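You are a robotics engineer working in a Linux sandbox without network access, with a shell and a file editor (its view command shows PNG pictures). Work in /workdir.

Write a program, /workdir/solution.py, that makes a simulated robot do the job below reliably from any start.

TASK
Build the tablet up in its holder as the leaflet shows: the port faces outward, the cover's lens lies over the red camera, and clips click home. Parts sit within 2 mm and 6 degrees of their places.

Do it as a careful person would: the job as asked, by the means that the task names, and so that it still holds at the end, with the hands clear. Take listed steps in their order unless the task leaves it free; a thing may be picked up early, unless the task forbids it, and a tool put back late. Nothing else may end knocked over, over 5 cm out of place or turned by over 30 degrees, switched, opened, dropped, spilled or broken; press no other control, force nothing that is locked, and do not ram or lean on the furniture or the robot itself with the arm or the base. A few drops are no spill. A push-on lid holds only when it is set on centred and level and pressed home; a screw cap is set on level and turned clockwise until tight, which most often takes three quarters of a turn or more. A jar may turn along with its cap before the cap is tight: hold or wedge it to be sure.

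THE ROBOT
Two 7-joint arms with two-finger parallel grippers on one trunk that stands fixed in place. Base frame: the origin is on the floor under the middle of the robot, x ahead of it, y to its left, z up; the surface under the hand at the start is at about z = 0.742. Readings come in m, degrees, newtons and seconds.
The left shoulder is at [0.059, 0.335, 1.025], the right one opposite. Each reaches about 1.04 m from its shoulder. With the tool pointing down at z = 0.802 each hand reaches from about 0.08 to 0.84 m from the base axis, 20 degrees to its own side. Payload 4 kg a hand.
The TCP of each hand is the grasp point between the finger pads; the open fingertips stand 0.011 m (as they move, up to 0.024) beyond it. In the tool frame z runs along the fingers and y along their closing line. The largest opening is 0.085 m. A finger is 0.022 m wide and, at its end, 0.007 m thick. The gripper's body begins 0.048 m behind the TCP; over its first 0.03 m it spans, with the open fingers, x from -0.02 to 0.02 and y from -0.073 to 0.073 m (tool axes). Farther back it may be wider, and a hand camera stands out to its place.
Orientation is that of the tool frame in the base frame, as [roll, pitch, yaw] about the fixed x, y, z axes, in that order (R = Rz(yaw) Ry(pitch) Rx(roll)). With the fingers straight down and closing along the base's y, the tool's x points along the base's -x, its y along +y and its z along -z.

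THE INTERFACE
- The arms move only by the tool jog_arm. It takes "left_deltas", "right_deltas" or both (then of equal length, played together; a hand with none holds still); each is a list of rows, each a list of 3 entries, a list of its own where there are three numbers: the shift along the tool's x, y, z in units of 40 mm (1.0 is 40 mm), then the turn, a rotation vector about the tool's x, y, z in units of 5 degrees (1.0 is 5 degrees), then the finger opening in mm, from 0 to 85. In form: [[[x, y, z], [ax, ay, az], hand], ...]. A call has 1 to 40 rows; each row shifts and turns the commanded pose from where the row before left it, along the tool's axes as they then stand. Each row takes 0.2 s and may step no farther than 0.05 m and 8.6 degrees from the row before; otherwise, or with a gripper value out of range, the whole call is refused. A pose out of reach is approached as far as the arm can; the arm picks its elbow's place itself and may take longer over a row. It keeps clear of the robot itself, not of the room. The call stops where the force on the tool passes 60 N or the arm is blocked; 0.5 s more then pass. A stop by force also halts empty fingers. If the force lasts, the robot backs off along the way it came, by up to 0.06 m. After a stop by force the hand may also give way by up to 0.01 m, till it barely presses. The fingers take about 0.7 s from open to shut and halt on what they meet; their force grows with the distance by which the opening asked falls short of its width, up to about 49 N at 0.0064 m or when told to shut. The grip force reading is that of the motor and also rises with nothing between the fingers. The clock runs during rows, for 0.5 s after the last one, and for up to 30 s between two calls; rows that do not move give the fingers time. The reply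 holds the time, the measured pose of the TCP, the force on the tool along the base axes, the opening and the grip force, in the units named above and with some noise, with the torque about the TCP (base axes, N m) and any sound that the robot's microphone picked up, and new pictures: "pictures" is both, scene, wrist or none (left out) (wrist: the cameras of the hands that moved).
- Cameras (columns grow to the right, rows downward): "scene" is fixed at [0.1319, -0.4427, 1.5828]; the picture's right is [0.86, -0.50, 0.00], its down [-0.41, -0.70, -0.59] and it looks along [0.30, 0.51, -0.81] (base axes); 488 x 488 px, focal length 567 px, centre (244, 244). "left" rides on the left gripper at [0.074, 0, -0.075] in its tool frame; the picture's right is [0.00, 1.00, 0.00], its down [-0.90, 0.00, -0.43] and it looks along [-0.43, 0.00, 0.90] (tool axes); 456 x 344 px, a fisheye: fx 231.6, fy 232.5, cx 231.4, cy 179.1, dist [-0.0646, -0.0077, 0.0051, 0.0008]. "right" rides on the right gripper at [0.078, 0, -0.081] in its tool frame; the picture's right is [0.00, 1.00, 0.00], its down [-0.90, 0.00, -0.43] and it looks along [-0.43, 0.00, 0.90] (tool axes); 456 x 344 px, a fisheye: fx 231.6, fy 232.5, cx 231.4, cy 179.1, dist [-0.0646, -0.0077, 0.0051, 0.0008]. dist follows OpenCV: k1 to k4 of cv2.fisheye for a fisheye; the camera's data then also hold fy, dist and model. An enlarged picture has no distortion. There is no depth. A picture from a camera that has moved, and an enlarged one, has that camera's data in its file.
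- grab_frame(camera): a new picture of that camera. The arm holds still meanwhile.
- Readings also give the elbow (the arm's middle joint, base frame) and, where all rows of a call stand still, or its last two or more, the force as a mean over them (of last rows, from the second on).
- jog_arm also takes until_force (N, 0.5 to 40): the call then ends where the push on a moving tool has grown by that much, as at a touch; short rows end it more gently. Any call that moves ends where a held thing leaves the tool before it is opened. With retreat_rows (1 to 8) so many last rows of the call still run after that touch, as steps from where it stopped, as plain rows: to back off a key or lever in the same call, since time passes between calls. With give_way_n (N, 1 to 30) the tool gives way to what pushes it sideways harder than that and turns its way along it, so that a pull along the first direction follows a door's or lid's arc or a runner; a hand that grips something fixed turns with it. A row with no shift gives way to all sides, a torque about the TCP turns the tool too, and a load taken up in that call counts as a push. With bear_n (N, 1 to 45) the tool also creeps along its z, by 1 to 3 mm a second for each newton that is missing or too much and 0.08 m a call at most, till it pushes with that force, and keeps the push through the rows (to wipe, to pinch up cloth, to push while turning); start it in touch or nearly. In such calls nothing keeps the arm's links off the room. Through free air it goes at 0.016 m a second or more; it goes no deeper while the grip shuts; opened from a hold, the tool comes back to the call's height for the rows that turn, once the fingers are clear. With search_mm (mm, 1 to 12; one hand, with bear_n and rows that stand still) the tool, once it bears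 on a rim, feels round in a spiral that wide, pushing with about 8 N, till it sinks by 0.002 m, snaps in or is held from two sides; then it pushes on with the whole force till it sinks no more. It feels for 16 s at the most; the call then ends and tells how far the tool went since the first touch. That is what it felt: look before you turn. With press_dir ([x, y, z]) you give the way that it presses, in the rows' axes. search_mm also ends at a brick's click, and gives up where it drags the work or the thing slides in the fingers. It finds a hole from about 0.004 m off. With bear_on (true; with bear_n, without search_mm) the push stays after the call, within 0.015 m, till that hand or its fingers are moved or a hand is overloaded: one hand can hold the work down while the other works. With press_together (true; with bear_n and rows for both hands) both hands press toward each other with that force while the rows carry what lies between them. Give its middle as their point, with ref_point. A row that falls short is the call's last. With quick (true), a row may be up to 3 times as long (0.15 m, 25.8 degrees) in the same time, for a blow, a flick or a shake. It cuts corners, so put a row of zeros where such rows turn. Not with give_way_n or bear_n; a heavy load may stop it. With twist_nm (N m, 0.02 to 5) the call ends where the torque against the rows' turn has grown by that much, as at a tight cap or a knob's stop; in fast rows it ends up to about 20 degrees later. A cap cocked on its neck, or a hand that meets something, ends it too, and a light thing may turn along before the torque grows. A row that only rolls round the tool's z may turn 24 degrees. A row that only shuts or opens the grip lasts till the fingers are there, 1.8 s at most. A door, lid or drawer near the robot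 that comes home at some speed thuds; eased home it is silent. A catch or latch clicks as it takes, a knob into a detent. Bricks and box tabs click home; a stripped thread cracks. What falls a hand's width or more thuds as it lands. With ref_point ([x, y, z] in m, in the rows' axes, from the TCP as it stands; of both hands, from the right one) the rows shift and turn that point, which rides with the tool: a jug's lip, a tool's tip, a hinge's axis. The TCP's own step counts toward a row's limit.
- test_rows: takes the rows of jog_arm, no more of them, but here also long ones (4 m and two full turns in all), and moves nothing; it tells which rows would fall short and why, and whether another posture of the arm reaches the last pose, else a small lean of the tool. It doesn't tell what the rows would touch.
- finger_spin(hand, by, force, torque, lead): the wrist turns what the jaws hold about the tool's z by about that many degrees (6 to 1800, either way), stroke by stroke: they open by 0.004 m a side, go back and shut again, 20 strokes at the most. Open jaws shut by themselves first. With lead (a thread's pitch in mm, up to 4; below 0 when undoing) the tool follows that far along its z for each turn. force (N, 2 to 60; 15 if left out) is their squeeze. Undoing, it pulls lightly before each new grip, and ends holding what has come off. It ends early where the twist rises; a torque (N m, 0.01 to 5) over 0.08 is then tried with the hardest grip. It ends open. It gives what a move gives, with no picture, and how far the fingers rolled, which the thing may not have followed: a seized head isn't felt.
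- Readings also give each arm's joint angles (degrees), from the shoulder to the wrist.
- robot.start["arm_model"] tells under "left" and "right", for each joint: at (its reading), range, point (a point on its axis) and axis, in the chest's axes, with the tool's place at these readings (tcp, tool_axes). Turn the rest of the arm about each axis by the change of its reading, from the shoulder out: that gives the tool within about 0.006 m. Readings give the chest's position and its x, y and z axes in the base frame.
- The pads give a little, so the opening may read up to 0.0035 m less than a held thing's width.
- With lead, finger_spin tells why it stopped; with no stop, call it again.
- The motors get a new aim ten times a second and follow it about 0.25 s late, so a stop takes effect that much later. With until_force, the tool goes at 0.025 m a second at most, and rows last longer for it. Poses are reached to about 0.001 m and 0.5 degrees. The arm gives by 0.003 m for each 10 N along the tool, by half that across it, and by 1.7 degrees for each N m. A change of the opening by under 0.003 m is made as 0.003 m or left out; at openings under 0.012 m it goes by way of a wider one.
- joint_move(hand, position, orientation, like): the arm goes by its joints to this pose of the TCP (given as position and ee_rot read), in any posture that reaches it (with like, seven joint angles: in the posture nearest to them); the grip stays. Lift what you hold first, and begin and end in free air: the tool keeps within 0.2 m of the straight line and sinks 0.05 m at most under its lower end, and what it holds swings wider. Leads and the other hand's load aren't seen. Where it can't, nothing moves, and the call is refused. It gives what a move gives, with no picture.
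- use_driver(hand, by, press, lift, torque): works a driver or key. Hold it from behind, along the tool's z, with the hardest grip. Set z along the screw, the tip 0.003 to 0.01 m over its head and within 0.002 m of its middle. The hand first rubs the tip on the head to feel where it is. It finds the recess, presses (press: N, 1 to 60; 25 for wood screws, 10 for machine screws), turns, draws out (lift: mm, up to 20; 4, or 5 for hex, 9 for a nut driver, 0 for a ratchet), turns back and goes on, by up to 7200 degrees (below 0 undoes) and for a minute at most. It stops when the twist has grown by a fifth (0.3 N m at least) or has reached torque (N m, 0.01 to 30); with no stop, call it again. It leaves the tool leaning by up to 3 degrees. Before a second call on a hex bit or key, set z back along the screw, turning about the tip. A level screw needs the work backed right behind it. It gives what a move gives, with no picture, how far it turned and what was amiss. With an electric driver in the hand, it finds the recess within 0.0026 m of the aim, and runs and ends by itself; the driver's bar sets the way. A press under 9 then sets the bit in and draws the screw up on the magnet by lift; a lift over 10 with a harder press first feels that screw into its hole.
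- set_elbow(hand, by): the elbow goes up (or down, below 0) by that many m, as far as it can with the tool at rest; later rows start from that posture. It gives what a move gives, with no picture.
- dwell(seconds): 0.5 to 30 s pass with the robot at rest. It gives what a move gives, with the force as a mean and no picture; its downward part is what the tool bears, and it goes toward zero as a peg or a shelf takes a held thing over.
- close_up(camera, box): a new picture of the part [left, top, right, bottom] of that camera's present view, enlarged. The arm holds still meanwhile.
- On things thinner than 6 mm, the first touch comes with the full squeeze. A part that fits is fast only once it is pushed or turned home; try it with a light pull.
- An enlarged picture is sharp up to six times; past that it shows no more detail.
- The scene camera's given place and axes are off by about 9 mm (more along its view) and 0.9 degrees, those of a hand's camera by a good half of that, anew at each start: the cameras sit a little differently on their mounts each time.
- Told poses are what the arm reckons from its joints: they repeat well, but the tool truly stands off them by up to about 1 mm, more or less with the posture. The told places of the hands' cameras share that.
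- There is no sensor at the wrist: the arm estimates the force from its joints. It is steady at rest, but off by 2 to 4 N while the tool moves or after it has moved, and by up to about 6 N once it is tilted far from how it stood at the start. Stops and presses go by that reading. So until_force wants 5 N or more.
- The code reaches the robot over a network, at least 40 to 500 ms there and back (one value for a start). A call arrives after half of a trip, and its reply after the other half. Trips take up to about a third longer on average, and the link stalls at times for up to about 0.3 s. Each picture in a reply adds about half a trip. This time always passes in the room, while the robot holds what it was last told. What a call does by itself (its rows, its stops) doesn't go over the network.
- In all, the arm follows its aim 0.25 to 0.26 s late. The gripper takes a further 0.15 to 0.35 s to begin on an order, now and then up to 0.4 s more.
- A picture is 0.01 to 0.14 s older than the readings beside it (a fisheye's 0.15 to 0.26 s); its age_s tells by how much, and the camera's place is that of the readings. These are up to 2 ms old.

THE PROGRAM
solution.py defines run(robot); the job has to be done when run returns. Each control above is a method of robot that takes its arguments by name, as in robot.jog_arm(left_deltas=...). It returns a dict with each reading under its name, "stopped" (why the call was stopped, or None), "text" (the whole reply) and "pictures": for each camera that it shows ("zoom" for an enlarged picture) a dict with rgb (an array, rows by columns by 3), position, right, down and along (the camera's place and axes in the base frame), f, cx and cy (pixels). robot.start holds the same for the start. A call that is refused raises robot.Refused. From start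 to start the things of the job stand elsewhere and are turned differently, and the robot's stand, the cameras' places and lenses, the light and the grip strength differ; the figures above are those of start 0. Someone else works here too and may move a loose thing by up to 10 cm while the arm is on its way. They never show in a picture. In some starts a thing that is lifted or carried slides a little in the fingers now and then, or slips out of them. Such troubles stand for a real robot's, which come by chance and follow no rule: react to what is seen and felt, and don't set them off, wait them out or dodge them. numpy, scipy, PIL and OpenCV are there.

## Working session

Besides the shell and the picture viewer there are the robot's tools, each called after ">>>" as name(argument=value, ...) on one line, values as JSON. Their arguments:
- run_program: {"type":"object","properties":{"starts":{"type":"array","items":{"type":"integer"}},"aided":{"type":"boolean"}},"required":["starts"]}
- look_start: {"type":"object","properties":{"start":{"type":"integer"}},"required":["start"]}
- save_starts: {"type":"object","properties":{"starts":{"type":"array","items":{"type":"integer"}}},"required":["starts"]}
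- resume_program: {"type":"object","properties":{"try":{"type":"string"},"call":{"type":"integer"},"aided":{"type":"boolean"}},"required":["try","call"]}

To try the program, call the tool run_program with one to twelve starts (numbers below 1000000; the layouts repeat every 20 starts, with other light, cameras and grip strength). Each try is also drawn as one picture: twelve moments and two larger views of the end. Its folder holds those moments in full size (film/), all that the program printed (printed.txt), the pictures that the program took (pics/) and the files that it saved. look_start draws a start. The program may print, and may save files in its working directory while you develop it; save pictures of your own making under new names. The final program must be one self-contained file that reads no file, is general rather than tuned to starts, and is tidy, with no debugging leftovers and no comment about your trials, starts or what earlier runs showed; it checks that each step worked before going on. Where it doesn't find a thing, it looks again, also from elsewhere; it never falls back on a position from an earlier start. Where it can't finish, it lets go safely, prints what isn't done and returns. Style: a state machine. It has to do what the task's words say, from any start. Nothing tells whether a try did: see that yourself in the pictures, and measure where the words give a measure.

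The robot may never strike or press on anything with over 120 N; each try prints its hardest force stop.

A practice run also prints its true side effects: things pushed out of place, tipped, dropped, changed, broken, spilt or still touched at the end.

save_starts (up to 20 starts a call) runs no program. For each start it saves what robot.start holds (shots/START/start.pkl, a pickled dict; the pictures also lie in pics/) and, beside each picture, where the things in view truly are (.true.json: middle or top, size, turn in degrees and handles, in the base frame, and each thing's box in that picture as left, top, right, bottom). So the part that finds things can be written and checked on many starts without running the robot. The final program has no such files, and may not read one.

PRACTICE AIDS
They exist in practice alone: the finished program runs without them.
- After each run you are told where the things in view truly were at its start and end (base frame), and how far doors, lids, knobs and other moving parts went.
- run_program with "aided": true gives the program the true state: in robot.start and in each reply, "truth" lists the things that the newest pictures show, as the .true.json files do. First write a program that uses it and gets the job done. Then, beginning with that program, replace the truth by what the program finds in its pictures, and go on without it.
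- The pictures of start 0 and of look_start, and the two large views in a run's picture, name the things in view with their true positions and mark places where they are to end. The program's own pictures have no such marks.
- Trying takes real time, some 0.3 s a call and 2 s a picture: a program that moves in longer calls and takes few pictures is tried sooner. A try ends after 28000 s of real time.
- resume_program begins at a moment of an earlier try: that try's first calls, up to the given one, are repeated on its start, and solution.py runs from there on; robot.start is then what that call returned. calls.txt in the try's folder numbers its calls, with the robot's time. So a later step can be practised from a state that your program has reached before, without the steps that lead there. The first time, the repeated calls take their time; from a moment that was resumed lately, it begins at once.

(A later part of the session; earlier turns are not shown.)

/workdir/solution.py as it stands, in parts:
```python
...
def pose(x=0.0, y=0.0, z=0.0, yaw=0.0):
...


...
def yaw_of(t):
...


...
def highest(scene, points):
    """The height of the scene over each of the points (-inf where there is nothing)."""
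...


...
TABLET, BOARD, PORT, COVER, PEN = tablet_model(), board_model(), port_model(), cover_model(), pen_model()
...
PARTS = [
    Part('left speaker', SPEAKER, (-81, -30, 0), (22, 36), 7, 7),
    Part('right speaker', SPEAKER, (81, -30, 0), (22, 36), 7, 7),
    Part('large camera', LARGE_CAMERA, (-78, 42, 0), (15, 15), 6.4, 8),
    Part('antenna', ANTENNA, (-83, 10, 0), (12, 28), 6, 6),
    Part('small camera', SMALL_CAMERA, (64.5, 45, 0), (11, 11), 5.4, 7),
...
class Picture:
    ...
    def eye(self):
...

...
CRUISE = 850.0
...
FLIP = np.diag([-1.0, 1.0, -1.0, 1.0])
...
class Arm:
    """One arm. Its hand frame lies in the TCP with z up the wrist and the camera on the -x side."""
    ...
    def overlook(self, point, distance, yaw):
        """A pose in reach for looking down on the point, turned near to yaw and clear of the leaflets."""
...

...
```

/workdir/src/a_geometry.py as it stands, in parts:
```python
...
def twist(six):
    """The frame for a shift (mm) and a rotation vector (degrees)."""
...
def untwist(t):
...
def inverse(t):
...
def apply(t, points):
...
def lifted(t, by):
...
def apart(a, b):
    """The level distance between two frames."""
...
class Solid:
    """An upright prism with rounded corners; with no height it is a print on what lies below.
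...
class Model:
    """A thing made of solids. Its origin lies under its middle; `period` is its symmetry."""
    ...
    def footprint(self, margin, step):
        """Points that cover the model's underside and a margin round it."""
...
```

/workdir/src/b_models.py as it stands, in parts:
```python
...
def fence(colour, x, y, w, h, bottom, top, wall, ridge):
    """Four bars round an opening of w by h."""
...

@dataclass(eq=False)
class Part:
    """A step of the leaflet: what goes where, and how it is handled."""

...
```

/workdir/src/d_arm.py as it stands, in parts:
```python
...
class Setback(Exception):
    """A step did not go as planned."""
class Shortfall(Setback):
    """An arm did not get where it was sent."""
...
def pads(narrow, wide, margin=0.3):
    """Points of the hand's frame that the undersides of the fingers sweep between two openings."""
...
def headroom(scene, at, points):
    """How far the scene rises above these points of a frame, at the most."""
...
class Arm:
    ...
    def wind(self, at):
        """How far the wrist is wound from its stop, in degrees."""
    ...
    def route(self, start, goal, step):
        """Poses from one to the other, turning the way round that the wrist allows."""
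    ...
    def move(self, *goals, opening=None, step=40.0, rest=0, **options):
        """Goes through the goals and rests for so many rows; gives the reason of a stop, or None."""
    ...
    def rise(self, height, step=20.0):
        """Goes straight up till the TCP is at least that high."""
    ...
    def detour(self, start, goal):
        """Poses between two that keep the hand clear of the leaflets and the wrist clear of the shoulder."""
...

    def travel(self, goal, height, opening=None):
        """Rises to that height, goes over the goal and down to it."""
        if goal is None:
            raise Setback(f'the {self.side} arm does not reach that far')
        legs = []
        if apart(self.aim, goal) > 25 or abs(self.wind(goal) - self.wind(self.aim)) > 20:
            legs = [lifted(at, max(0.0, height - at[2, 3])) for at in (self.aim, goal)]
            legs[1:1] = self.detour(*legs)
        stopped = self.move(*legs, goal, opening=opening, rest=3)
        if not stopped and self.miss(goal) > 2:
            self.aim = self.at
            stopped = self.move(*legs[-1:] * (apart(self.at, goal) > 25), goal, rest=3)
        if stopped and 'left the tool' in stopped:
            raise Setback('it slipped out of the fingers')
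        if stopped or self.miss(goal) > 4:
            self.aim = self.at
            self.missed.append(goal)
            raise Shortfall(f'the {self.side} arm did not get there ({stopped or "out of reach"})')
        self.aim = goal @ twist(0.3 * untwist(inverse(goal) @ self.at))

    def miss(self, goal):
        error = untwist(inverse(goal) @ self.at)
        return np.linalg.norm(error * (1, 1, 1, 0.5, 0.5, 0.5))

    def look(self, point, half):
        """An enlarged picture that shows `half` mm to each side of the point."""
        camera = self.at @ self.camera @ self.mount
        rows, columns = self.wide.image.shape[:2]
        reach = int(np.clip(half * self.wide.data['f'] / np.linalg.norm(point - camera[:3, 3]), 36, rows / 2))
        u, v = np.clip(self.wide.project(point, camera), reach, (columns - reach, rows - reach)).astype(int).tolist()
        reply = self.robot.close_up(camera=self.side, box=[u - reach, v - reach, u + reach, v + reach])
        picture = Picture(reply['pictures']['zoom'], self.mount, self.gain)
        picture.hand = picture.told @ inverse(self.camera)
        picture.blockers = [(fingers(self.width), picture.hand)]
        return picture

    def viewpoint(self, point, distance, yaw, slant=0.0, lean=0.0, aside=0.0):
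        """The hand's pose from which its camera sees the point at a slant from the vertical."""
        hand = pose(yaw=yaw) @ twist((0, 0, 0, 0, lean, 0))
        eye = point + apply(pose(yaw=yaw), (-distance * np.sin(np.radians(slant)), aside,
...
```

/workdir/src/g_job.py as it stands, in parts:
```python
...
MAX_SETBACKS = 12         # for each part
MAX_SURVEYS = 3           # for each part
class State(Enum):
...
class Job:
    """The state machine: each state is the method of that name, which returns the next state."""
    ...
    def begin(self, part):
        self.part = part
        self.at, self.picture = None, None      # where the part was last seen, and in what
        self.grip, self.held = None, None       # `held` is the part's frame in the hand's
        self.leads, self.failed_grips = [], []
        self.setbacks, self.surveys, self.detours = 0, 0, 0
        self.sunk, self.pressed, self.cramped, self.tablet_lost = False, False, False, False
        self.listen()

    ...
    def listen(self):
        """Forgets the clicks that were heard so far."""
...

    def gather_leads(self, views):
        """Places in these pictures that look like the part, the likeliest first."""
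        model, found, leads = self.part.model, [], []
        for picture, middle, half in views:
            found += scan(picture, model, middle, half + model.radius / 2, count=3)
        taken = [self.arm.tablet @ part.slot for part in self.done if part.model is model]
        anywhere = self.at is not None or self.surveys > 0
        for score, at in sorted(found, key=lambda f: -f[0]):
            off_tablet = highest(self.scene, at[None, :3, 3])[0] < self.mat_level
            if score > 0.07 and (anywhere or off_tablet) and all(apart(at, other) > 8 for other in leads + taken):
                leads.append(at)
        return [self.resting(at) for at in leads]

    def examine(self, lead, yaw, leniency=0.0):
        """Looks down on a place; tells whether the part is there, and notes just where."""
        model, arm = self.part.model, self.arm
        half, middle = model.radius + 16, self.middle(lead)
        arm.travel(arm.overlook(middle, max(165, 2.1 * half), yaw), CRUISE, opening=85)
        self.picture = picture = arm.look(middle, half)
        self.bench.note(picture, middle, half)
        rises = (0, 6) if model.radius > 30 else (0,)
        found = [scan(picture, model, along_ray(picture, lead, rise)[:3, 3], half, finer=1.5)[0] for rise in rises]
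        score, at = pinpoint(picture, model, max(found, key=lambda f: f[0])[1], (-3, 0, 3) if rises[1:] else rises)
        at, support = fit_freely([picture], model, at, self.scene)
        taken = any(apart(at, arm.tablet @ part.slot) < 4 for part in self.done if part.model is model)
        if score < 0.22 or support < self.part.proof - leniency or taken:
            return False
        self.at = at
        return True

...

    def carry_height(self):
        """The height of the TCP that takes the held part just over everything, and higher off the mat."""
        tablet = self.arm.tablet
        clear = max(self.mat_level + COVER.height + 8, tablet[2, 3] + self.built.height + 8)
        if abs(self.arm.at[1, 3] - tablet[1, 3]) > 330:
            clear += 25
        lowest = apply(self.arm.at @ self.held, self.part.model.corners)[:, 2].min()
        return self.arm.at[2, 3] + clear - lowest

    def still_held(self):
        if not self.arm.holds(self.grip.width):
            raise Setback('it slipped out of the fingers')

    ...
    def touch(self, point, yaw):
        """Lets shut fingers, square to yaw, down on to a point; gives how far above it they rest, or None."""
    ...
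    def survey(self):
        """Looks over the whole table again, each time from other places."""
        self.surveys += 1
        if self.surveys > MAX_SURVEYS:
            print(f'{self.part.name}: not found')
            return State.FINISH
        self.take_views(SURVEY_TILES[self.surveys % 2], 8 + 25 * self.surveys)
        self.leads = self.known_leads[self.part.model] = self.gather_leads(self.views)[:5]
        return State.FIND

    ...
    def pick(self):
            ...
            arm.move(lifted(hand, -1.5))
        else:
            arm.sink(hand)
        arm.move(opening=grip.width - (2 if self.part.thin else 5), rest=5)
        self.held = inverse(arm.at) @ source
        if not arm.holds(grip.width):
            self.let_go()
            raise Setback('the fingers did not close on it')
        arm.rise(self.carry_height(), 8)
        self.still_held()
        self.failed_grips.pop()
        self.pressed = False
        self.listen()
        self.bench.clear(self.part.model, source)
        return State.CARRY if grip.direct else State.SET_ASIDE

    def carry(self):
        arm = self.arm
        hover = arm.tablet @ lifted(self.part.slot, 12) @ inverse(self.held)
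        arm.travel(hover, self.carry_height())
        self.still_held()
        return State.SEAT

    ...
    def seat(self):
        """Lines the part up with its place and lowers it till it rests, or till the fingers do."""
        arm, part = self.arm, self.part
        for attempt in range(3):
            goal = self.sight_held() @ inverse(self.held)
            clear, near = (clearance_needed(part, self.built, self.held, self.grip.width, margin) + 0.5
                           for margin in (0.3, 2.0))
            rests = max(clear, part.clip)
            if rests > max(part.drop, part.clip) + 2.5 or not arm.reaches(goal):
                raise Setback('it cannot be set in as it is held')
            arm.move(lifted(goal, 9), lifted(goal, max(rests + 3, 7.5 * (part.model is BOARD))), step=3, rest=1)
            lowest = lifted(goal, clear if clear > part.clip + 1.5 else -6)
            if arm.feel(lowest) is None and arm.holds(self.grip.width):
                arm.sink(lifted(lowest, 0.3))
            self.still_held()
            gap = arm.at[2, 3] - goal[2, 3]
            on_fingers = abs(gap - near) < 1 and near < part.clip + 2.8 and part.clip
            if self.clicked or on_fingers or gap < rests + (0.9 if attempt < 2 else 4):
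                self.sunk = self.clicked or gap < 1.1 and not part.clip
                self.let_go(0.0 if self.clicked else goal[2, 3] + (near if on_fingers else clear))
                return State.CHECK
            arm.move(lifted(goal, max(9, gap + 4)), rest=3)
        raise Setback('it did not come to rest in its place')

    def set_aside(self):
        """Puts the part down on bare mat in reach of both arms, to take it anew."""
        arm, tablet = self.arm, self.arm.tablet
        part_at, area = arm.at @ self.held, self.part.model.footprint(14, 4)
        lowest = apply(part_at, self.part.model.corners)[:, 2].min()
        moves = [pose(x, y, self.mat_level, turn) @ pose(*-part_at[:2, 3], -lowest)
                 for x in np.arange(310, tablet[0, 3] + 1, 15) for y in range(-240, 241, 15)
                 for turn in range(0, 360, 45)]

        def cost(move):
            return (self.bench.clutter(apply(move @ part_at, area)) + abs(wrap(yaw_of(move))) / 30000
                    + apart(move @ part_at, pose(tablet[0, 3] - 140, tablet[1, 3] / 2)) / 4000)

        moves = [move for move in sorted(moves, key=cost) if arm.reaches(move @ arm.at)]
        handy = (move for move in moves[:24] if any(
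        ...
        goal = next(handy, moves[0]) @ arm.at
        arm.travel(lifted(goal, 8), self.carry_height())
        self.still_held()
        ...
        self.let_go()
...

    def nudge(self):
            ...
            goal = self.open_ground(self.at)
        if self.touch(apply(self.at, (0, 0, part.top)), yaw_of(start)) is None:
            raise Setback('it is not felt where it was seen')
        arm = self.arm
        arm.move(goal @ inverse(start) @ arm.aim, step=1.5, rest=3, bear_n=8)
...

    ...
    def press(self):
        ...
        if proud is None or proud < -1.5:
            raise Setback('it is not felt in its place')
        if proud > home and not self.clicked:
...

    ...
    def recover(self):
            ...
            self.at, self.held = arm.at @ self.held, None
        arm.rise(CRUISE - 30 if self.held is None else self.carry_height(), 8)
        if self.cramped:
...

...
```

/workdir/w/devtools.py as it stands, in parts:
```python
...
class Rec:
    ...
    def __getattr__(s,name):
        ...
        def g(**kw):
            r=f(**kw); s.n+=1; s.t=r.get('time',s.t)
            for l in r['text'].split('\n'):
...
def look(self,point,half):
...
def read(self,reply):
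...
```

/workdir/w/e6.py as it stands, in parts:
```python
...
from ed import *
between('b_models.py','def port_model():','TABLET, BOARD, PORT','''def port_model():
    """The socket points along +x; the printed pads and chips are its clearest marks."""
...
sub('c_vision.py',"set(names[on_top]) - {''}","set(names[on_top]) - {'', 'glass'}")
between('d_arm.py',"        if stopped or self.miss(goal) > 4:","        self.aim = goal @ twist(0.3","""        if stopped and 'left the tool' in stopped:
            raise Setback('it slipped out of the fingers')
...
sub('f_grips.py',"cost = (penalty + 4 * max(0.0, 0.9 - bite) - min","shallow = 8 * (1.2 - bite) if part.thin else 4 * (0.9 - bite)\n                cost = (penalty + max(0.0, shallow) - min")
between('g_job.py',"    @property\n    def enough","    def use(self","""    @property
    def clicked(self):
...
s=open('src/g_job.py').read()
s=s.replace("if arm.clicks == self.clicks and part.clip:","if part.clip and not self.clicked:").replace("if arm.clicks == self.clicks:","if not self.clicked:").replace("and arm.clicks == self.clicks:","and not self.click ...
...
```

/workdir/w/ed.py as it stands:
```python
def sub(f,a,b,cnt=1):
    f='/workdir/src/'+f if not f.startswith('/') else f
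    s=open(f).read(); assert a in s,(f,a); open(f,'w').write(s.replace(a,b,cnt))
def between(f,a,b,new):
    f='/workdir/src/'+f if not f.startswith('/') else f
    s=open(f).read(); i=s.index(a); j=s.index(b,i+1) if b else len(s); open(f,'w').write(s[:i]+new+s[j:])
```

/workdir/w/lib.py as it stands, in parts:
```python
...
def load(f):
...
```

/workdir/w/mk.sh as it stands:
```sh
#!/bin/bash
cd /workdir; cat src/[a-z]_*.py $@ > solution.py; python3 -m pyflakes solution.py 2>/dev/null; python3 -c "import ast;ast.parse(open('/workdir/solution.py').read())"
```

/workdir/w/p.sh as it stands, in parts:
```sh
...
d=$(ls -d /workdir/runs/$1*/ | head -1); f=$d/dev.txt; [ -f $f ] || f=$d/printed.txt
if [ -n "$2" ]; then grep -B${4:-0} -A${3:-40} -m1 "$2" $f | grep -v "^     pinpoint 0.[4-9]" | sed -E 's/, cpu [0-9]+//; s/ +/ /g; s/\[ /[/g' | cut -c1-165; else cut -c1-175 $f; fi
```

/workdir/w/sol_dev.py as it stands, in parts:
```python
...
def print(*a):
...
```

```bash
cd /workdir; cp -r src w/src_bak028; cat > w/e1.py <<'EOF'
from ed import *
between('d_arm.py','    def travel(self','    def miss(self','''    def travel(self, goal, height, opening=None):
        """Rises to that height, goes over the goal and down to it."""
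        if goal is None:
            raise Setback(f'the {self.side} arm does not reach that far')
        legs = []
        if apart(self.aim, goal) > 25 or abs(self.wind(goal) - self.wind(self.aim)) > 20:
            legs = [lifted(at, max(0.0, height - at[2, 3])) for at in (self.aim, goal)]
            legs[1:1] = self.detour(*legs)
        self.arrive(legs, goal, opening)

    def skim(self, goal, height_at):
        """Like `travel`, but no higher than `height_at` asks for the poses on the way."""
        poses = [self.aim]
        for stop in (*self.detour(self.aim, goal), goal):
            poses += self.route(poses[-1], stop, 20)
        needed = np.array([height_at(at) for at in poses])
        needed = np.maximum(needed[:-1], needed[1:])
        heights = np.minimum(np.maximum.accumulate(needed), np.maximum.accumulate(needed[::-1])[::-1])
        legs = [self.aim]
        for start, end, height in zip(poses, poses[1:], heights):
            ends = (start, end) if abs(height - legs[-1][2, 3]) > 2 else (end,)
            legs += [lifted(at, height - at[2, 3]) for at in ends]
        self.arrive(legs[1:], goal)

    def arrive(self, legs, goal, opening=None):
        """Goes along the legs to the goal, and checks that the hand got there."""
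        stopped = self.move(*legs, goal, opening=opening, rest=3)
        if not stopped and self.miss(goal) > 2:
            self.aim = self.at
            stopped = self.move(*legs[-1:] * (apart(self.at, goal) > 25), goal, rest=3)
        if stopped and 'left the tool' in stopped:
            raise Setback('it slipped out of the fingers')
        if stopped or self.miss(goal) > 4:
            self.aim = self.at
            self.missed.append(goal)
            raise Shortfall(f'the {self.side} arm did not get there ({stopped or "out of reach"})')
        self.aim = goal @ twist(0.3 * untwist(inverse(goal) @ self.at))

''')
between('g_job.py','    def carry_height(self','    def still_held','''    def carry_height(self, hand):
        """The height of the TCP that takes the held part just over everything at that place of the hand."""
        model, width = self.part.model, self.grip.width
        points = np.r_[apply(self.held, model.footprint(6, 2)), pads(width - 8, width, 5)]
        scene = [*self.scene, (AIRSPACE, self.arm.tablet)]
        return hand[2, 3] + headroom(scene, hand, points) + 3.5 + model.radius / 15

''')
sub('g_job.py',"arm.rise(self.carry_height(), 8)\n        self.still_held()","arm.rise(self.carry_height(arm.at), 8)\n        self.still_held()")
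sub('g_job.py','''        hover = arm.tablet @ lifted(self.part.slot, 12) @ inverse(self.held)
        arm.travel(hover, self.carry_height())
''','''        goal = arm.tablet @ self.part.slot @ inverse(self.held)
        arm.skim(lifted(goal, max(8.0, self.carry_height(goal) - goal[2, 3])), self.carry_height)
''')
sub('g_job.py',"arm.travel(lifted(goal, 8), self.carry_height())","arm.skim(lifted(goal, 8), self.carry_height)")
sub('g_job.py',"else self.carry_height(), 8)","else self.carry_height(arm.at), 8)")
sub('g_job.py',"arm.move(lifted(goal, 9), lifted(goal, max(rests + 3,","above = max(8.0, arm.at[2, 3] - goal[2, 3])\n            arm.move(lifted(goal, above), lifted(goal, max(rests + 3,")
sub('b_models.py','''

@dataclass(eq=False)''','''# How high loose things may stand round the tablet: close to the holder, on the mat, and beside the mat.
AIRSPACE = Model([Solid('', 0, 0, 2000, 2000, -12, 3, trust=0), *fence('', 0, 0, 304, 224, -12, 13, 800, 0),
                  *fence('', 0, 0, 660, 1600, -12, 38, 500, 0)], step=1000)


@dataclass(eq=False)''')
EOF
cd w && python3 e1.py && grep -n "rests + 3" ../src/g_job.py; grep -n "def rise" -A6 ../src/d_arm.py; python3 - <<'EOF'
import json,glob
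j=json.load(open('/workdir/shots/3/pics/000_left.true.json')); print(j.keys()); print(j['things'][0])
EOF
```

```text
394:            arm.move(lifted(goal, above), lifted(goal, max(rests + 3, 7.5 * (part.model is BOARD))), step=3, rest=1)
142:    def rise(self, height, step=20.0):
143-        """Goes straight up till the TCP is at least that high."""
144-        for _ in range(2):
145-            if self.at[2, 3] < height - 2:
146-                self.move(lifted(self.aim, height - self.aim[2, 3]), step=step)
147-
148-    def detour(self, start, goal):
dict_keys(['time_s', 'things'])
{'name': 'tablet speaker', 'centre': [0.375, -0.083, 0.745], 'size': [0.022, 0.036, 0.007], 'yaw': -110.0, 'tilt': 0, 'foot_top_z': [0.742, 0.749], 'box': [97, 33, 117, 60]}
```

```bash
cd /workdir; cat > w/e2.py <<'EOF'
from ed import *
sub('g_job.py',"pads(width - 8, width, 5)","pads(width, width, 5)")
sub('g_job.py',"        self.leads, self.failed_grips = [], []\n","        self.leads, self.failed_grips = [], []\n        self.barren = []                        # places that looked like the part but were felt to be empty\n")
sub('g_job.py','''        taken = any(apart(at, arm.tablet @ part.slot) < 4 for part in self.done if part.model is model)
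        if score < 0.22 or support < self.part.proof - leniency or taken:
''','''        if score < 0.22 or support < self.part.proof - leniency or self.ruled_out(at):
''')
sub('g_job.py','''        taken = [self.arm.tablet @ part.slot for part in self.done if part.model is model]
''','')
sub('g_job.py','''            if score > 0.07 and (anywhere or off_tablet) and all(apart(at, other) > 8 for other in leads + taken):
''','''            fresh = not self.ruled_out(at) and all(apart(at, other) > 8 for other in leads)
            if score > 0.07 and fresh and (anywhere or off_tablet):
''')
sub('g_job.py','''    def gather_leads(''','''    def ruled_out(self, at):
        """Whether that place holds the part's twin, or was felt to be empty."""
        twins = [self.arm.tablet @ part.slot for part in self.done if part.model is self.part.model]
        return any(apart(at, other) < 5 for other in twins + self.barren)

    def gather_leads(''')
sub('g_job.py','''        if self.touch(apply(self.at, (0, 0, part.top)), yaw_of(start)) is None:
            raise Setback('it is not felt where it was seen')
''','''        proud = self.touch(apply(self.at, (0, 0, part.top)), yaw_of(start))
        if proud is None or proud < -0.75 * part.top:
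            self.barren.append(self.at)
            raise Setback('it is not felt where it was seen')
''')
sub('g_job.py','''            raise Setback('it is not felt in its place')''','''            self.barren.append(self.at)
            raise Setback('it is not felt in its place')''')
sub('g_job.py','''        self.pressed = False
        self.listen()''','''        self.pressed, self.barren = False, []
        self.listen()''')
sub('g_job.py','''        self.surveys += 1
''','''        self.surveys += 1
        self.barren = self.barren[:0 if self.surveys == MAX_SURVEYS else None]
''')
EOF
cd w && python3 e2.py; cat > faults.py <<'EOF'


# dev only: the harness opens the fingers in mid-carry, to try the recovery
import random
FAULT={}; DROPS=[]
_arrive=Arm.arrive
def arrive(arm,legs,goal,opening=None):
    self=JOB[0] if JOB else None
    if self is None or self.state_name!='CARRY': return _arrive(arm,legs,goal,opening)
    n=FAULT.get(self.part.name,0)
    if n>=FAULTS.get(self.part.name,FAULTS['*']): return _arrive(arm,legs,goal,opening)
    FAULT[self.part.name]=n+1
    poses=[arm.aim]
    for g in legs+[goal]: poses+=arm.route(poses[-1],g,40)
    loc=[apply(inverse(arm.tablet),(p@self.held)[:3,3]) for p in poses]
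    near=[i for i,l in enumerate(loc) if abs(l[0])<112+NEAR and abs(l[1])<72+NEAR and i>1 and (i==len(loc)-1 or np.linalg.norm(loc[i]-loc[i-1])>1)] or [len(poses)-1]
    k=min(RNG.choice(near)+1,len(poses)-1)
    steps=[untwist(FLIP@inverse(a)@b@FLIP) for a,b in zip(poses,poses[1:])]
    rows=[[(s[:3]/40).tolist(),(s[3:]/5).tolist(),arm.opening if i<k-2 else min(85,self.grip.width+6)] for i,s in enumerate(steps[:k])]
    for f in range(0,len(rows),40): arm.read(arm.robot.jog_arm(**{arm.side+'_deltas':rows[f:f+40]}))
    arm.aim=poses[len(rows)]; arm.opening=rows[-1][2]
    at=arm.at@self.held; self.at,self.held=at,None
    print('FAULT row %d of %d'%(k,len(steps)),'part in tablet',apply(inverse(arm.tablet),at[:3,3]))
    arm.rise(CRUISE-30,8); ids=[]; T=[]
    for dy,half in ((0,70),(90,70)):
        try: arm.travel(arm.overlook(at[:3,3],190,yaw_of(arm.at)+dy),CRUISE,opening=85)
        except Setback: continue
        ids.append(arm.look(at[:3,3],half).id); T+=arm.robot.last.get('truth',{}).get('things',[]) if isinstance(arm.robot.last.get('truth'),dict) else arm.robot.last.get('truth',[])
    name=TRUE_NAMES[NAME(self.part.model)]
    T=sorted([t for t in T if t['name']==name and not self.ruled_out(pose(*np.array(t['centre'])*1e3))],key=lambda t:np.linalg.norm(np.array(t['centre'][:2])*1e3-at[:2,3]))[:1]
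    print('TRUE',self.part.name,[(apply(inverse(arm.tablet),np.array(t['centre'])*1e3).round(),t['tilt'],np.array(t['size'])*1e3) for t in T])
    DROPS.append(dict(part=PARTS_ALL.index(self.part),done=[PARTS_ALL.index(p) for p in self.done],at=at,pics=ids,true=T,tablet=arm.tablet))
    pickle.dump(DROPS,open('drops.pkl','wb'))
    raise Setback('let fall by the harness')
Arm.arrive=arrive
TRUE_NAMES={v:k for k,v in {'tablet speaker':'SPEAKER','antenna block':'ANTENNA','vibration motor':'MOTOR','charging port board':'PORT','large camera':'LARGE_CAMERA','small camera':'SMALL_CAMERA','tablet main board':'BOARD','tablet battery':'BATTERY','battery bridge':'BRIDGE','shield can':'SHIELD','card reader':'READER','modem module':'MODEM','tablet back cover':'COVER','tablet pen':'PEN'}.items()}
_setup=Job.set_up
def set_up(self):
    global RNG
    r=_setup(self); RNG=random.Random(int(self.arm.tablet[0,3]*1000)); return r
Job.set_up=set_up
_finish=Job.finish
SKIP=[]
def finish(self):
    if self.part not in self.done and self.part.model is not BOARD and self.held is None:
        print('GAVE UP',self.part.name); SKIP.append(self.part)
        PARTS.remove(self.part)
        return State.CHOOSE
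    return _finish(self)
Job.finish=finish
PARTS_ALL=list(PARTS)
def NAME(m):
    n=next((k for k,v in globals().items() if v is m),None)
    return n or [PARTS_ALL.index(p) for p in getattr(m,'parts',[])]
FAULTS={'*':2,'cover':1,'main board':1,'pen':1,'left battery':1,'right battery':1}; NEAR=25; MAX_SURVEYS=1; MAX_SETBACKS=8
EOF
python3 - <<'EOF'
from ed import *
sub('/workdir/w/devtools.py',"r=f(**kw); s.n+=1;","r=s.last=f(**kw); s.n+=1;")
EOF
cd ..; w/mk.sh w/devtools.py w/faults.py; python3 -c "
import solution as s, numpy as np
print(s.highest([(s.AIRSPACE,np.eye(4))],np.array([[0,0,0],[160,0,0],[0,120,0],[340,0,0.]])))"; grep -h "truth" w/*.py | head -5; rm -f dev.txt
```

```text
[ 3. 13. 13. 38.]
P=pics18(); T=truth(18)
        t=R.grab_frame(camera='scene')['truth']
        ids.append(arm.look(at[:3,3],half).id); T+=arm.robot.last.get('truth',{}).get('things',[]) if isinstance(arm.robot.last.get('truth'),dict) else arm.robot.last.get('truth',[])
def truth(k):
  k,S,P=survey(sys.argv[1]); T=truth(k)
```

```bash
cd /workdir; grep -h -A4 "\['truth'\]" w/*.py | head -12; df -h /workdir | tail -1
```

```text
        t=R.grab_frame(camera='scene')['truth']
        t=t['things'] if isinstance(t,dict) else t
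        return sorted((x['name'],*np.round(np.array(x['centre'])*1000,1)) for x in t if x['name'] in ('tablet speaker','antenna block','large camera','small camera'))
    base=levelled(arm.at); last=where(); print(last)
    for n in range(120):
/dev/vda        252G  3.7G   78G   5% /
```

>>> run_program(starts=[17,18,19,1], aided=true)

```text
start 17: the program crashed; ended at 210 s after 72 calls; force stops 0; side effects: none; picture: runs/029_start17/film.png
truly, at the start (base frame, m): tablet speaker middle [0.445, -0.104, 0.745], turned 92.0 degrees; tablet speaker middle [0.486, -0.158, 0.745], turned -73.0 degrees; antenna block middle [0.399, 0.297, 0.745], turned 153.0 degrees; charging port board middle [0.437, 0.345, 0.745], turned -154.0 degrees; large camera middle [0.428, 0.252, 0.746], turned 24.0 degrees; small camera middle [0.479, 0.353, 0.745], turned -114.0 degrees; tablet main board middle [0.553, -0.094, 0.751], turned -95.0 degrees; tablet battery middle [0.662, -0.076, 0.745], turned -92.0 degrees; tablet battery middle [0.638, -0.175, 0.745], turned -91.0 degrees; battery bridge middle [0.71, -0.172, 0.744], turned 99.0 degrees; battery bridge middle [0.52, 0.024, 0.744], turned 5.0 degrees; shield can middle [0.418, 0.106, 0.744], turned 141.0 degrees; card reader middle [0.614, 0.214, 0.744], turned 168.0 degrees; modem module middle [0.468, -0.008, 0.744], turned 94.0 degrees; tablet back cover middle [0.612, 0.303, 0.753], turned 0.0 degrees; tablet pen middle [0.464, 0.184, 0.746], turned -95.0 degrees
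truly, at the end (base frame, m): tablet speaker middle [0.445, -0.104, 0.745], turned 92.0 degrees; tablet speaker middle [0.545, 0.025, 0.754], turned -84.0 degrees; antenna block middle [0.399, 0.297, 0.745], turned 153.0 degrees; vibration motor middle [0.644, -0.126, 0.745], turned -46.0 degrees; charging port board middle [0.437, 0.345, 0.745], turned -154.0 degrees; large camera middle [0.428, 0.252, 0.746], turned 24.0 degrees; small camera middle [0.479, 0.353, 0.745], turned -114.0 degrees; tablet main board middle [0.553, -0.094, 0.751], turned -95.0 degrees; tablet battery middle [0.662, -0.076, 0.745], turned -92.0 degrees; tablet battery middle [0.638, -0.175, 0.745], turned -91.0 degrees; battery bridge middle [0.71, -0.172, 0.744], turned 99.0 degrees; battery bridge middle [0.52, 0.024, 0.744], turned 5.0 degrees; shield can middle [0.418, 0.106, 0.744], turned 141.0 degrees; card reader middle [0.614, 0.214, 0.744], turned 168.0 degrees; modem module middle [0.468, -0.008, 0.744], turned 94.0 degrees; tablet back cover middle [0.612, 0.303, 0.753], turned 0.0 degrees
Traceback (most recent call last):
  File "solution.py", line 1703, in run
    try: _run(Rec(robot))
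         ~~~~^^^^^^^^^^^^
  File "solution.py", line 1604, in run
    state = job.step(state)
  File "solution.py", line 1696, in step
    r=_step(self,state)
  File "solution.py", line 1103, in step
    return getattr(self, state.name.lower())()
           ~~~~~~~~~~~~~~~~~~~~~~~~~~~~~~~~~^^
  File "solution.py", line 1415, in carry
    arm.skim(lifted(goal, max(8.0, self.carry_height(goal) - goal[2, 3])), self.carry_height)
    ~~~~~~~~^^^^^^^^^^^^^^^^^^^^^^^^^^^^^^^^^^^^^^^^^^^^^^^^^^^^^^^^^^^^^^^^^^^^^^^^^^^^^^^^^
  File "solution.py", line 796, in skim
    self.arrive(legs[1:], goal)
    ~~~~~~~~~~~^^^^^^^^^^^^^^^^
  File "solution.py", line 1732, in arrive
    try: arm.travel(arm.overlook(at[:3,3],190,yaw_of(arm.at)+dy),CRUISE,opening=85)
         ~~~~~~~~~~^^^^^^^^^^^^^^^^^^^^^^^^^^^^^^^^^^^^^^^^^^^^^^^^^^^^^^^^^^^^^^^^
  File "solution.py", line 782, in travel
    self.arrive(legs, goal, opening)
    ~~~~~~~~~~~^^^^^^^^^^^^^^^^^^^^^
  File "solution.py", line 1721, in arrive
    loc=[apply(inverse(arm.tablet),(p@self.held)[:3,3]) for p in poses]
                                    ~^~~~~~~~~~
ValueError: matmul: Input operand 1 does not have enough dimensions (has 0, gufunc core with signature (n?,k),(k,m?)->(n?,m?) requires 1)

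start 18: the program crashed; ended at 203 s after 71 calls; force stops 0; side effects: none; picture: runs/029_start18/film.png
truly, at the start (base frame, m): tablet speaker middle [0.407, 0.234, 0.745], turned 135.0 degrees; tablet speaker middle [0.457, -0.011, 0.745], turned 102.0 degrees; antenna block middle [0.376, 0.109, 0.745], turned -74.0 degrees; vibration motor middle [0.392, 0.15, 0.745], turned -133.0 degrees; charging port board middle [0.432, 0.305, 0.745], turned -169.0 degrees; large camera middle [0.618, -0.116, 0.746], turned 44.0 degrees; small camera middle [0.463, 0.147, 0.745], turned -171.0 degrees; tablet main board middle [0.49, -0.175, 0.751], turned -90.0 degrees; tablet battery middle [0.448, 0.074, 0.745], turned 81.0 degrees; tablet battery middle [0.645, -0.193, 0.745], turned -90.0 degrees; battery bridge middle [0.442, -0.059, 0.744], turned 92.0 degrees; battery bridge middle [0.478, -0.093, 0.744], turned -42.0 degrees; shield can middle [0.389, -0.136, 0.744], turned -160.0 degrees; card reader middle [0.383, -0.052, 0.744], turned -103.0 degrees; modem module middle [0.312, 0.022, 0.742], turned -50.0 degrees; tablet back cover middle [0.562, 0.253, 0.753], turned 0.0 degrees
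truly, at the end (base frame, m): tablet speaker middle [0.407, 0.234, 0.745], turned 135.0 degrees; tablet speaker middle [0.539, 0.121, 0.759], turned 91.0 degrees; antenna block middle [0.376, 0.109, 0.745], turned -74.0 degrees; vibration motor middle [0.392, 0.15, 0.745], turned -133.0 degrees; charging port board middle [0.432, 0.305, 0.745], turned -169.0 degrees; large camera middle [0.618, -0.116, 0.746], turned 44.0 degrees; tablet main board middle [0.49, -0.175, 0.751], turned -90.0 degrees; tablet battery middle [0.448, 0.074, 0.745], turned 81.0 degrees; tablet battery middle [0.645, -0.193, 0.745], turned -90.0 degrees; battery bridge middle [0.442, -0.059, 0.744], turned 92.0 degrees; battery bridge middle [0.478, -0.093, 0.744], turned -42.0 degrees; shield can middle [0.389, -0.136, 0.744], turned -160.0 degrees; card reader middle [0.383, -0.052, 0.744], turned -103.0 degrees; modem module middle [0.312, 0.022, 0.742], turned -50.0 degrees; tablet back cover middle [0.562, 0.253, 0.753], turned 0.0 degrees; tablet pen middle [0.36, 0.265, 0.746], turned -86.0 degrees
Traceback (most recent call last):
  File "solution.py", line 1703, in run
    try: _run(Rec(robot))
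         ~~~~^^^^^^^^^^^^
  File "solution.py", line 1604, in run
    state = job.step(state)
  File "solution.py", line 1696, in step
    r=_step(self,state)
  File "solution.py", line 1103, in step
    return getattr(self, state.name.lower())()
           ~~~~~~~~~~~~~~~~~~~~~~~~~~~~~~~~~^^
  File "solution.py", line 1415, in carry
    arm.skim(lifted(goal, max(8.0, self.carry_height(goal) - goal[2, 3])), self.carry_height)
    ~~~~~~~~^^^^^^^^^^^^^^^^^^^^^^^^^^^^^^^^^^^^^^^^^^^^^^^^^^^^^^^^^^^^^^^^^^^^^^^^^^^^^^^^^
  File "solution.py", line 796, in skim
    self.arrive(legs[1:], goal)
    ~~~~~~~~~~~^^^^^^^^^^^^^^^^
  File "solution.py", line 1732, in arrive
    try: arm.travel(arm.overlook(at[:3,3],190,yaw_of(arm.at)+dy),CRUISE,opening=85)
         ~~~~~~~~~~^^^^^^^^^^^^^^^^^^^^^^^^^^^^^^^^^^^^^^^^^^^^^^^^^^^^^^^^^^^^^^^^
  File "solution.py", line 782, in travel
    self.arrive(legs, goal, opening)
    ~~~~~~~~~~~^^^^^^^^^^^^^^^^^^^^^
  File "solution.py", line 1721, in arrive
    loc=[apply(inverse(arm.tablet),(p@self.held)[:3,3]) for p in poses]
                                    ~^~~~~~~~~~
ValueError: matmul: Input operand 1 does not have enough dimensions (has 0, gufunc core with signature (n?,k),(k,m?)->(n?,m?) requires 1)

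start 19: the program crashed; ended at 194 s after 71 calls; force stops 0; side effects: none; picture: runs/029_start19/film.png
truly, at the start (base frame, m): tablet speaker middle [0.464, 0.111, 0.745], turned 123.0 degrees; tablet speaker middle [0.353, 0.123, 0.745], turned 67.0 degrees; antenna block middle [0.36, -0.118, 0.745], turned -138.0 degrees; vibration motor middle [0.375, -0.069, 0.745], turned 2.0 degrees; charging port board middle [0.603, -0.194, 0.745], turned -67.0 degrees; large camera middle [0.369, -0.198, 0.746], turned -22.0 degrees; small camera middle [0.401, -0.148, 0.745], turned -56.0 degrees; tablet main board middle [0.49, -0.175, 0.751], turned -90.0 degrees; tablet battery middle [0.477, -0.239, 0.745], turned -94.0 degrees; tablet battery middle [0.619, -0.117, 0.745], turned -5.0 degrees; battery bridge middle [0.557, -0.113, 0.744], turned 136.0 degrees; battery bridge middle [0.415, -0.258, 0.744], turned -1.0 degrees; shield can middle [0.364, -0.012, 0.744], turned 6.0 degrees; card reader middle [0.448, -0.112, 0.744], turned -29.0 degrees; modem module middle [0.603, -0.232, 0.744], turned 24.0 degrees; tablet back cover middle [0.535, 0.257, 0.753], turned 4.0 degrees
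truly, at the end (base frame, m): tablet speaker middle [0.533, 0.122, 0.759], turned 87.0 degrees; tablet speaker middle [0.353, 0.123, 0.745], turned 67.0 degrees; antenna block middle [0.36, -0.118, 0.745], turned -138.0 degrees; vibration motor middle [0.375, -0.069, 0.745], turned 2.0 degrees; charging port board middle [0.603, -0.194, 0.745], turned -67.0 degrees; large camera middle [0.369, -0.198, 0.746], turned -22.0 degrees; small camera middle [0.401, -0.148, 0.745], turned -56.0 degrees; tablet main board middle [0.49, -0.175, 0.751], turned -90.0 degrees; tablet battery middle [0.477, -0.239, 0.745], turned -94.0 degrees; tablet battery middle [0.619, -0.117, 0.745], turned -5.0 degrees; battery bridge middle [0.557, -0.113, 0.744], turned 136.0 degrees; battery bridge middle [0.415, -0.258, 0.744], turned -1.0 degrees; shield can middle [0.364, -0.012, 0.744], turned 6.0 degrees; card reader middle [0.448, -0.112, 0.744], turned -29.0 degrees; modem module middle [0.603, -0.232, 0.744], turned 24.0 degrees; tablet back cover middle [0.535, 0.257, 0.753], turned 4.0 degrees
Traceback (most recent call last):
  File "solution.py", line 1703, in run
    try: _run(Rec(robot))
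         ~~~~^^^^^^^^^^^^
  File "solution.py", line 1604, in run
    state = job.step(state)
  File "solution.py", line 1696, in step
    r=_step(self,state)
  File "solution.py", line 1103, in step
    return getattr(self, state.name.lower())()
           ~~~~~~~~~~~~~~~~~~~~~~~~~~~~~~~~~^^
  File "solution.py", line 1415, in carry
    arm.skim(lifted(goal, max(8.0, self.carry_height(goal) - goal[2, 3])), self.carry_height)
    ~~~~~~~~^^^^^^^^^^^^^^^^^^^^^^^^^^^^^^^^^^^^^^^^^^^^^^^^^^^^^^^^^^^^^^^^^^^^^^^^^^^^^^^^^
  File "solution.py", line 796, in skim
    self.arrive(legs[1:], goal)
    ~~~~~~~~~~~^^^^^^^^^^^^^^^^
  File "solution.py", line 1732, in arrive
    try: arm.travel(arm.overlook(at[:3,3],190,yaw_of(arm.at)+dy),CRUISE,opening=85)
         ~~~~~~~~~~^^^^^^^^^^^^^^^^^^^^^^^^^^^^^^^^^^^^^^^^^^^^^^^^^^^^^^^^^^^^^^^^
  File "solution.py", line 782, in travel
    self.arrive(legs, goal, opening)
    ~~~~~~~~~~~^^^^^^^^^^^^^^^^^^^^^
  File "solution.py", line 1721, in arrive
    loc=[apply(inverse(arm.tablet),(p@self.held)[:3,3]) for p in poses]
                                    ~^~~~~~~~~~
ValueError: matmul: Input operand 1 does not have enough dimensions (has 0, gufunc core with signature (n?,k),(k,m?)->(n?,m?) requires 1)

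start 1: the program crashed; ended at 218 s after 71 calls; force stops 0; side effects: none; picture: runs/029_start1/film.png
truly, at the start (base frame, m): tablet speaker middle [0.339, 0.08, 0.745], turned -26.0 degrees; tablet speaker middle [0.357, -0.138, 0.745], turned -96.0 degrees; antenna block middle [0.258, 0.065, 0.743], turned 3.0 degrees; vibration motor middle [0.429, -0.091, 0.745], turned -129.0 degrees; charging port board middle [0.357, -0.063, 0.745], turned -171.0 degrees; large camera middle [0.284, -0.169, 0.746], turned -65.0 degrees; small camera middle [0.606, 0.006, 0.745], turned 67.0 degrees; tablet main board middle [0.519, -0.26, 0.748], turned -63.0 degrees; tablet battery middle [0.463, -0.207, 0.745], turned -74.0 degrees; tablet battery middle [0.338, -0.267, 0.745], turned 167.0 degrees; battery bridge middle [0.399, -0.347, 0.744], turned -121.0 degrees; battery bridge middle [0.601, -0.278, 0.744], turned 80.0 degrees; shield can middle [0.67, -0.373, 0.742], turned -72.0 degrees; card reader middle [0.415, -0.271, 0.744], turned -146.0 degrees; modem module middle [0.586, -0.194, 0.744], turned 120.0 degrees; tablet back cover middle [0.5, 0.142, 0.753], turned 4.0 degrees
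truly, at the end (base frame, m): tablet speaker middle [0.445, 0.029, 0.755], turned -90.0 degrees; tablet speaker middle [0.357, -0.138, 0.745], turned -96.0 degrees; antenna block middle [0.258, 0.065, 0.743], turned 3.0 degrees; vibration motor middle [0.429, -0.091, 0.745], turned -129.0 degrees; charging port board middle [0.357, -0.063, 0.745], turned -171.0 degrees; large camera middle [0.284, -0.169, 0.746], turned -65.0 degrees; small camera middle [0.606, 0.006, 0.745], turned 67.0 degrees; tablet main board middle [0.519, -0.26, 0.748], turned -63.0 degrees; tablet battery middle [0.463, -0.207, 0.745], turned -74.0 degrees; tablet battery middle [0.338, -0.267, 0.745], turned 167.0 degrees; battery bridge middle [0.399, -0.347, 0.744], turned -121.0 degrees; battery bridge middle [0.601, -0.278, 0.744], turned 80.0 degrees; shield can middle [0.67, -0.373, 0.742], turned -72.0 degrees; card reader middle [0.415, -0.271, 0.744], turned -146.0 degrees; modem module middle [0.586, -0.194, 0.744], turned 120.0 degrees; tablet back cover middle [0.5, 0.142, 0.753], turned 4.0 degrees
Traceback (most recent call last):
  File "solution.py", line 1703, in run
    try: _run(Rec(robot))
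         ~~~~^^^^^^^^^^^^
  File "solution.py", line 1604, in run
    state = job.step(state)
  File "solution.py", line 1696, in step
    r=_step(self,state)
  File "solution.py", line 1103, in step
    return getattr(self, state.name.lower())()
           ~~~~~~~~~~~~~~~~~~~~~~~~~~~~~~~~~^^
  File "solution.py", line 1415, in carry
    arm.skim(lifted(goal, max(8.0, self.carry_height(goal) - goal[2, 3])), self.carry_height)
    ~~~~~~~~^^^^^^^^^^^^^^^^^^^^^^^^^^^^^^^^^^^^^^^^^^^^^^^^^^^^^^^^^^^^^^^^^^^^^^^^^^^^^^^^^
  File "solution.py", line 796, in skim
    self.arrive(legs[1:], goal)
    ~~~~~~~~~~~^^^^^^^^^^^^^^^^
  File "solution.py", line 1732, in arrive
    try: arm.travel(arm.overlook(at[:3,3],190,yaw_of(arm.at)+dy),CRUISE,opening=85)
         ~~~~~~~~~~^^^^^^^^^^^^^^^^^^^^^^^^^^^^^^^^^^^^^^^^^^^^^^^^^^^^^^^^^^^^^^^^
  File "solution.py", line 782, in travel
    self.arrive(legs, goal, opening)
    ~~~~~~~~~~~^^^^^^^^^^^^^^^^^^^^^
  File "solution.py", line 1721, in arrive
    loc=[apply(inverse(arm.tablet),(p@self.held)[:3,3]) for p in poses]
                                    ~^~~~~~~~~~
ValueError: matmul: Input operand 1 does not have enough dimensions (has 0, gufunc core with signature (n?,k),(k,m?)->(n?,m?) requires 1)
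```

```bash
cd /workdir; sed -i "s/if self is None or self.state_name!='CARRY': return/if self is None or self.state_name!='CARRY' or self.held is None: return/" w/faults.py; w/mk.sh w/devtools.py w/faults.py
```

```text
(no output)
```

>>> run_program(starts=[17], aided=true)

```text
start 17: the program ran to its end; ended at 1864 s after 727 calls; force stops 0; side effects: none; picture: runs/030_start17/film.png
truly, at the start (base frame, m): tablet speaker middle [0.445, -0.104, 0.745], turned 92.0 degrees; tablet speaker middle [0.486, -0.158, 0.745], turned -73.0 degrees; antenna block middle [0.399, 0.297, 0.745], turned 153.0 degrees; charging port board middle [0.437, 0.345, 0.745], turned -154.0 degrees; large camera middle [0.428, 0.252, 0.746], turned 24.0 degrees; small camera middle [0.479, 0.353, 0.745], turned -114.0 degrees; tablet main board middle [0.553, -0.094, 0.751], turned -95.0 degrees; tablet battery middle [0.662, -0.076, 0.745], turned -92.0 degrees; tablet battery middle [0.638, -0.175, 0.745], turned -91.0 degrees; battery bridge middle [0.71, -0.172, 0.744], turned 99.0 degrees; battery bridge middle [0.52, 0.024, 0.744], turned 5.0 degrees; shield can middle [0.418, 0.106, 0.744], turned 141.0 degrees; card reader middle [0.614, 0.214, 0.744], turned 168.0 degrees; modem module middle [0.468, -0.008, 0.744], turned 94.0 degrees; tablet back cover middle [0.612, 0.303, 0.753], turned 0.0 degrees; tablet pen middle [0.464, 0.184, 0.746], turned -95.0 degrees
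truly, at the end (base frame, m): tablet speaker middle [0.558, -0.03, 0.753], turned 84.0 degrees; tablet speaker middle [0.591, 0.171, 0.757], turned -90.0 degrees; antenna block middle [0.593, 0.197, 0.758], turned -175.0 degrees; vibration motor middle [0.63, -0.029, 0.749], turned 0.0 degrees; charging port board middle [0.517, 0.16, 0.745], turned 145.0 degrees; large camera middle [0.592, 0.222, 0.746], turned 103.0 degrees; small camera middle [0.665, 0.025, 0.757], turned 88.0 degrees; tablet main board middle [0.567, -0.106, 0.75], turned -93.0 degrees; tablet battery middle [0.662, -0.076, 0.745], turned -92.0 degrees; tablet battery middle [0.638, -0.175, 0.745], turned -91.0 degrees; battery bridge middle [0.71, -0.172, 0.744], turned 99.0 degrees; battery bridge middle [0.52, 0.024, 0.744], turned 5.0 degrees; shield can middle [0.418, 0.106, 0.744], turned 141.0 degrees; card reader middle [0.614, 0.215, 0.744], turned 167.0 degrees; modem module middle [0.468, -0.008, 0.744], turned 94.0 degrees; tablet back cover middle [0.612, 0.303, 0.753], turned 0.0 degrees
Not done: main board, modem, card reader, shield can, left battery, right battery, left bridge, right bridge, cover, pen
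```

```bash
cd /workdir; grep -E "^FAULT|^TRUE|^GAVE|^[a-z].*(, [a-z_]+: |: no|: not)|STOP|^NUDGE|^SET_ASIDE" runs/030_start17/dev.txt | grep -v harness | sed -E 's/array//g; s/ +/ /g; s/, cpu [0-9]+//' | cut -c1-130
```

```text
FAULT row 20 of 20 part in tablet [-81.11 -29.34 11.23]
TRUE left speaker [(([-78., -30., 5.]), 7, ([22., 36., 7.]))]
FAULT row 3 of 3 part in tablet [-80.95 -29.68 11.41]
TRUE left speaker [(([-78., -30., 5.]), 7, ([22., 36., 7.]))]
FAULT row 10 of 12 part in tablet [ 92.12 -44.28 11.53]
TRUE right speaker [(([127., -63., -1.]), 120, ([22., 36., 7.]))]
right speaker: not found
GAVE UP right speaker
FAULT row 12 of 16 part in tablet [-91.18 5.84 10.91]
TRUE large camera [(([-132., -28., -8.]), 180, ([15., 15., 8.]))]
large camera: not found
GAVE UP large camera
FAULT row 14 of 16 part in tablet [-91.99 -6.25 11.34]
TRUE antenna [(([-107., -27., 4.]), 90, ([12., 28., 6.]))]
antenna, press: it is not felt in its place
antenna, pick: the fingers did not close on it
 [340] STOP stopped in row 1 (left hand): the held thing left the tool; the commanded pose is now the measured one
antenna, pick: the fingers did not close on it
 [352] STOP stopped in row 1 (left hand): the held thing left the tool; the commanded pose is now the measured one
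antenna, pick: the fingers did not close on it
NUDGE antenna [call 357, 847 s]
antenna, nudge: it is not felt where it was seen
antenna: not found
GAVE UP antenna
FAULT row 15 of 21 part in tablet [-21.88 -3.64 9.81]
TRUE small camera [(([-32., -10., 3.]), 0, ([11., 11., 7.]))]
FAULT row 15 of 15 part in tablet [64.6 45.09 6.88]
TRUE small camera [(([60., 45., 6.]), 12, ([11., 11., 7.]))]
FAULT row 23 of 39 part in tablet [-61.6 -63.55 10.66]
TRUE port board [(([ -70., -103., -9.]), 180, ([18., 24., 6.]))]
port board: not found
GAVE UP port board
FAULT row 7 of 9 part in tablet [100.29 7.64 6.78]
TRUE vibration motor [(([119., 10., -5.]), 90, ([13., 13., 6.]))]
vibration motor: not found
GAVE UP vibration motor
SET_ASIDE main board [call 598, 1526 s]
main board, pick: a finger met something beside it
SET_ASIDE main board [call 621, 1589 s]
SET_ASIDE main board [call 636, 1628 s]
SET_ASIDE main board [call 651, 1667 s]
SET_ASIDE main board [call 668, 1713 s]
SET_ASIDE main board [call 685, 1757 s]
SET_ASIDE main board [call 700, 1796 s]
SET_ASIDE main board [call 720, 1849 s]
```

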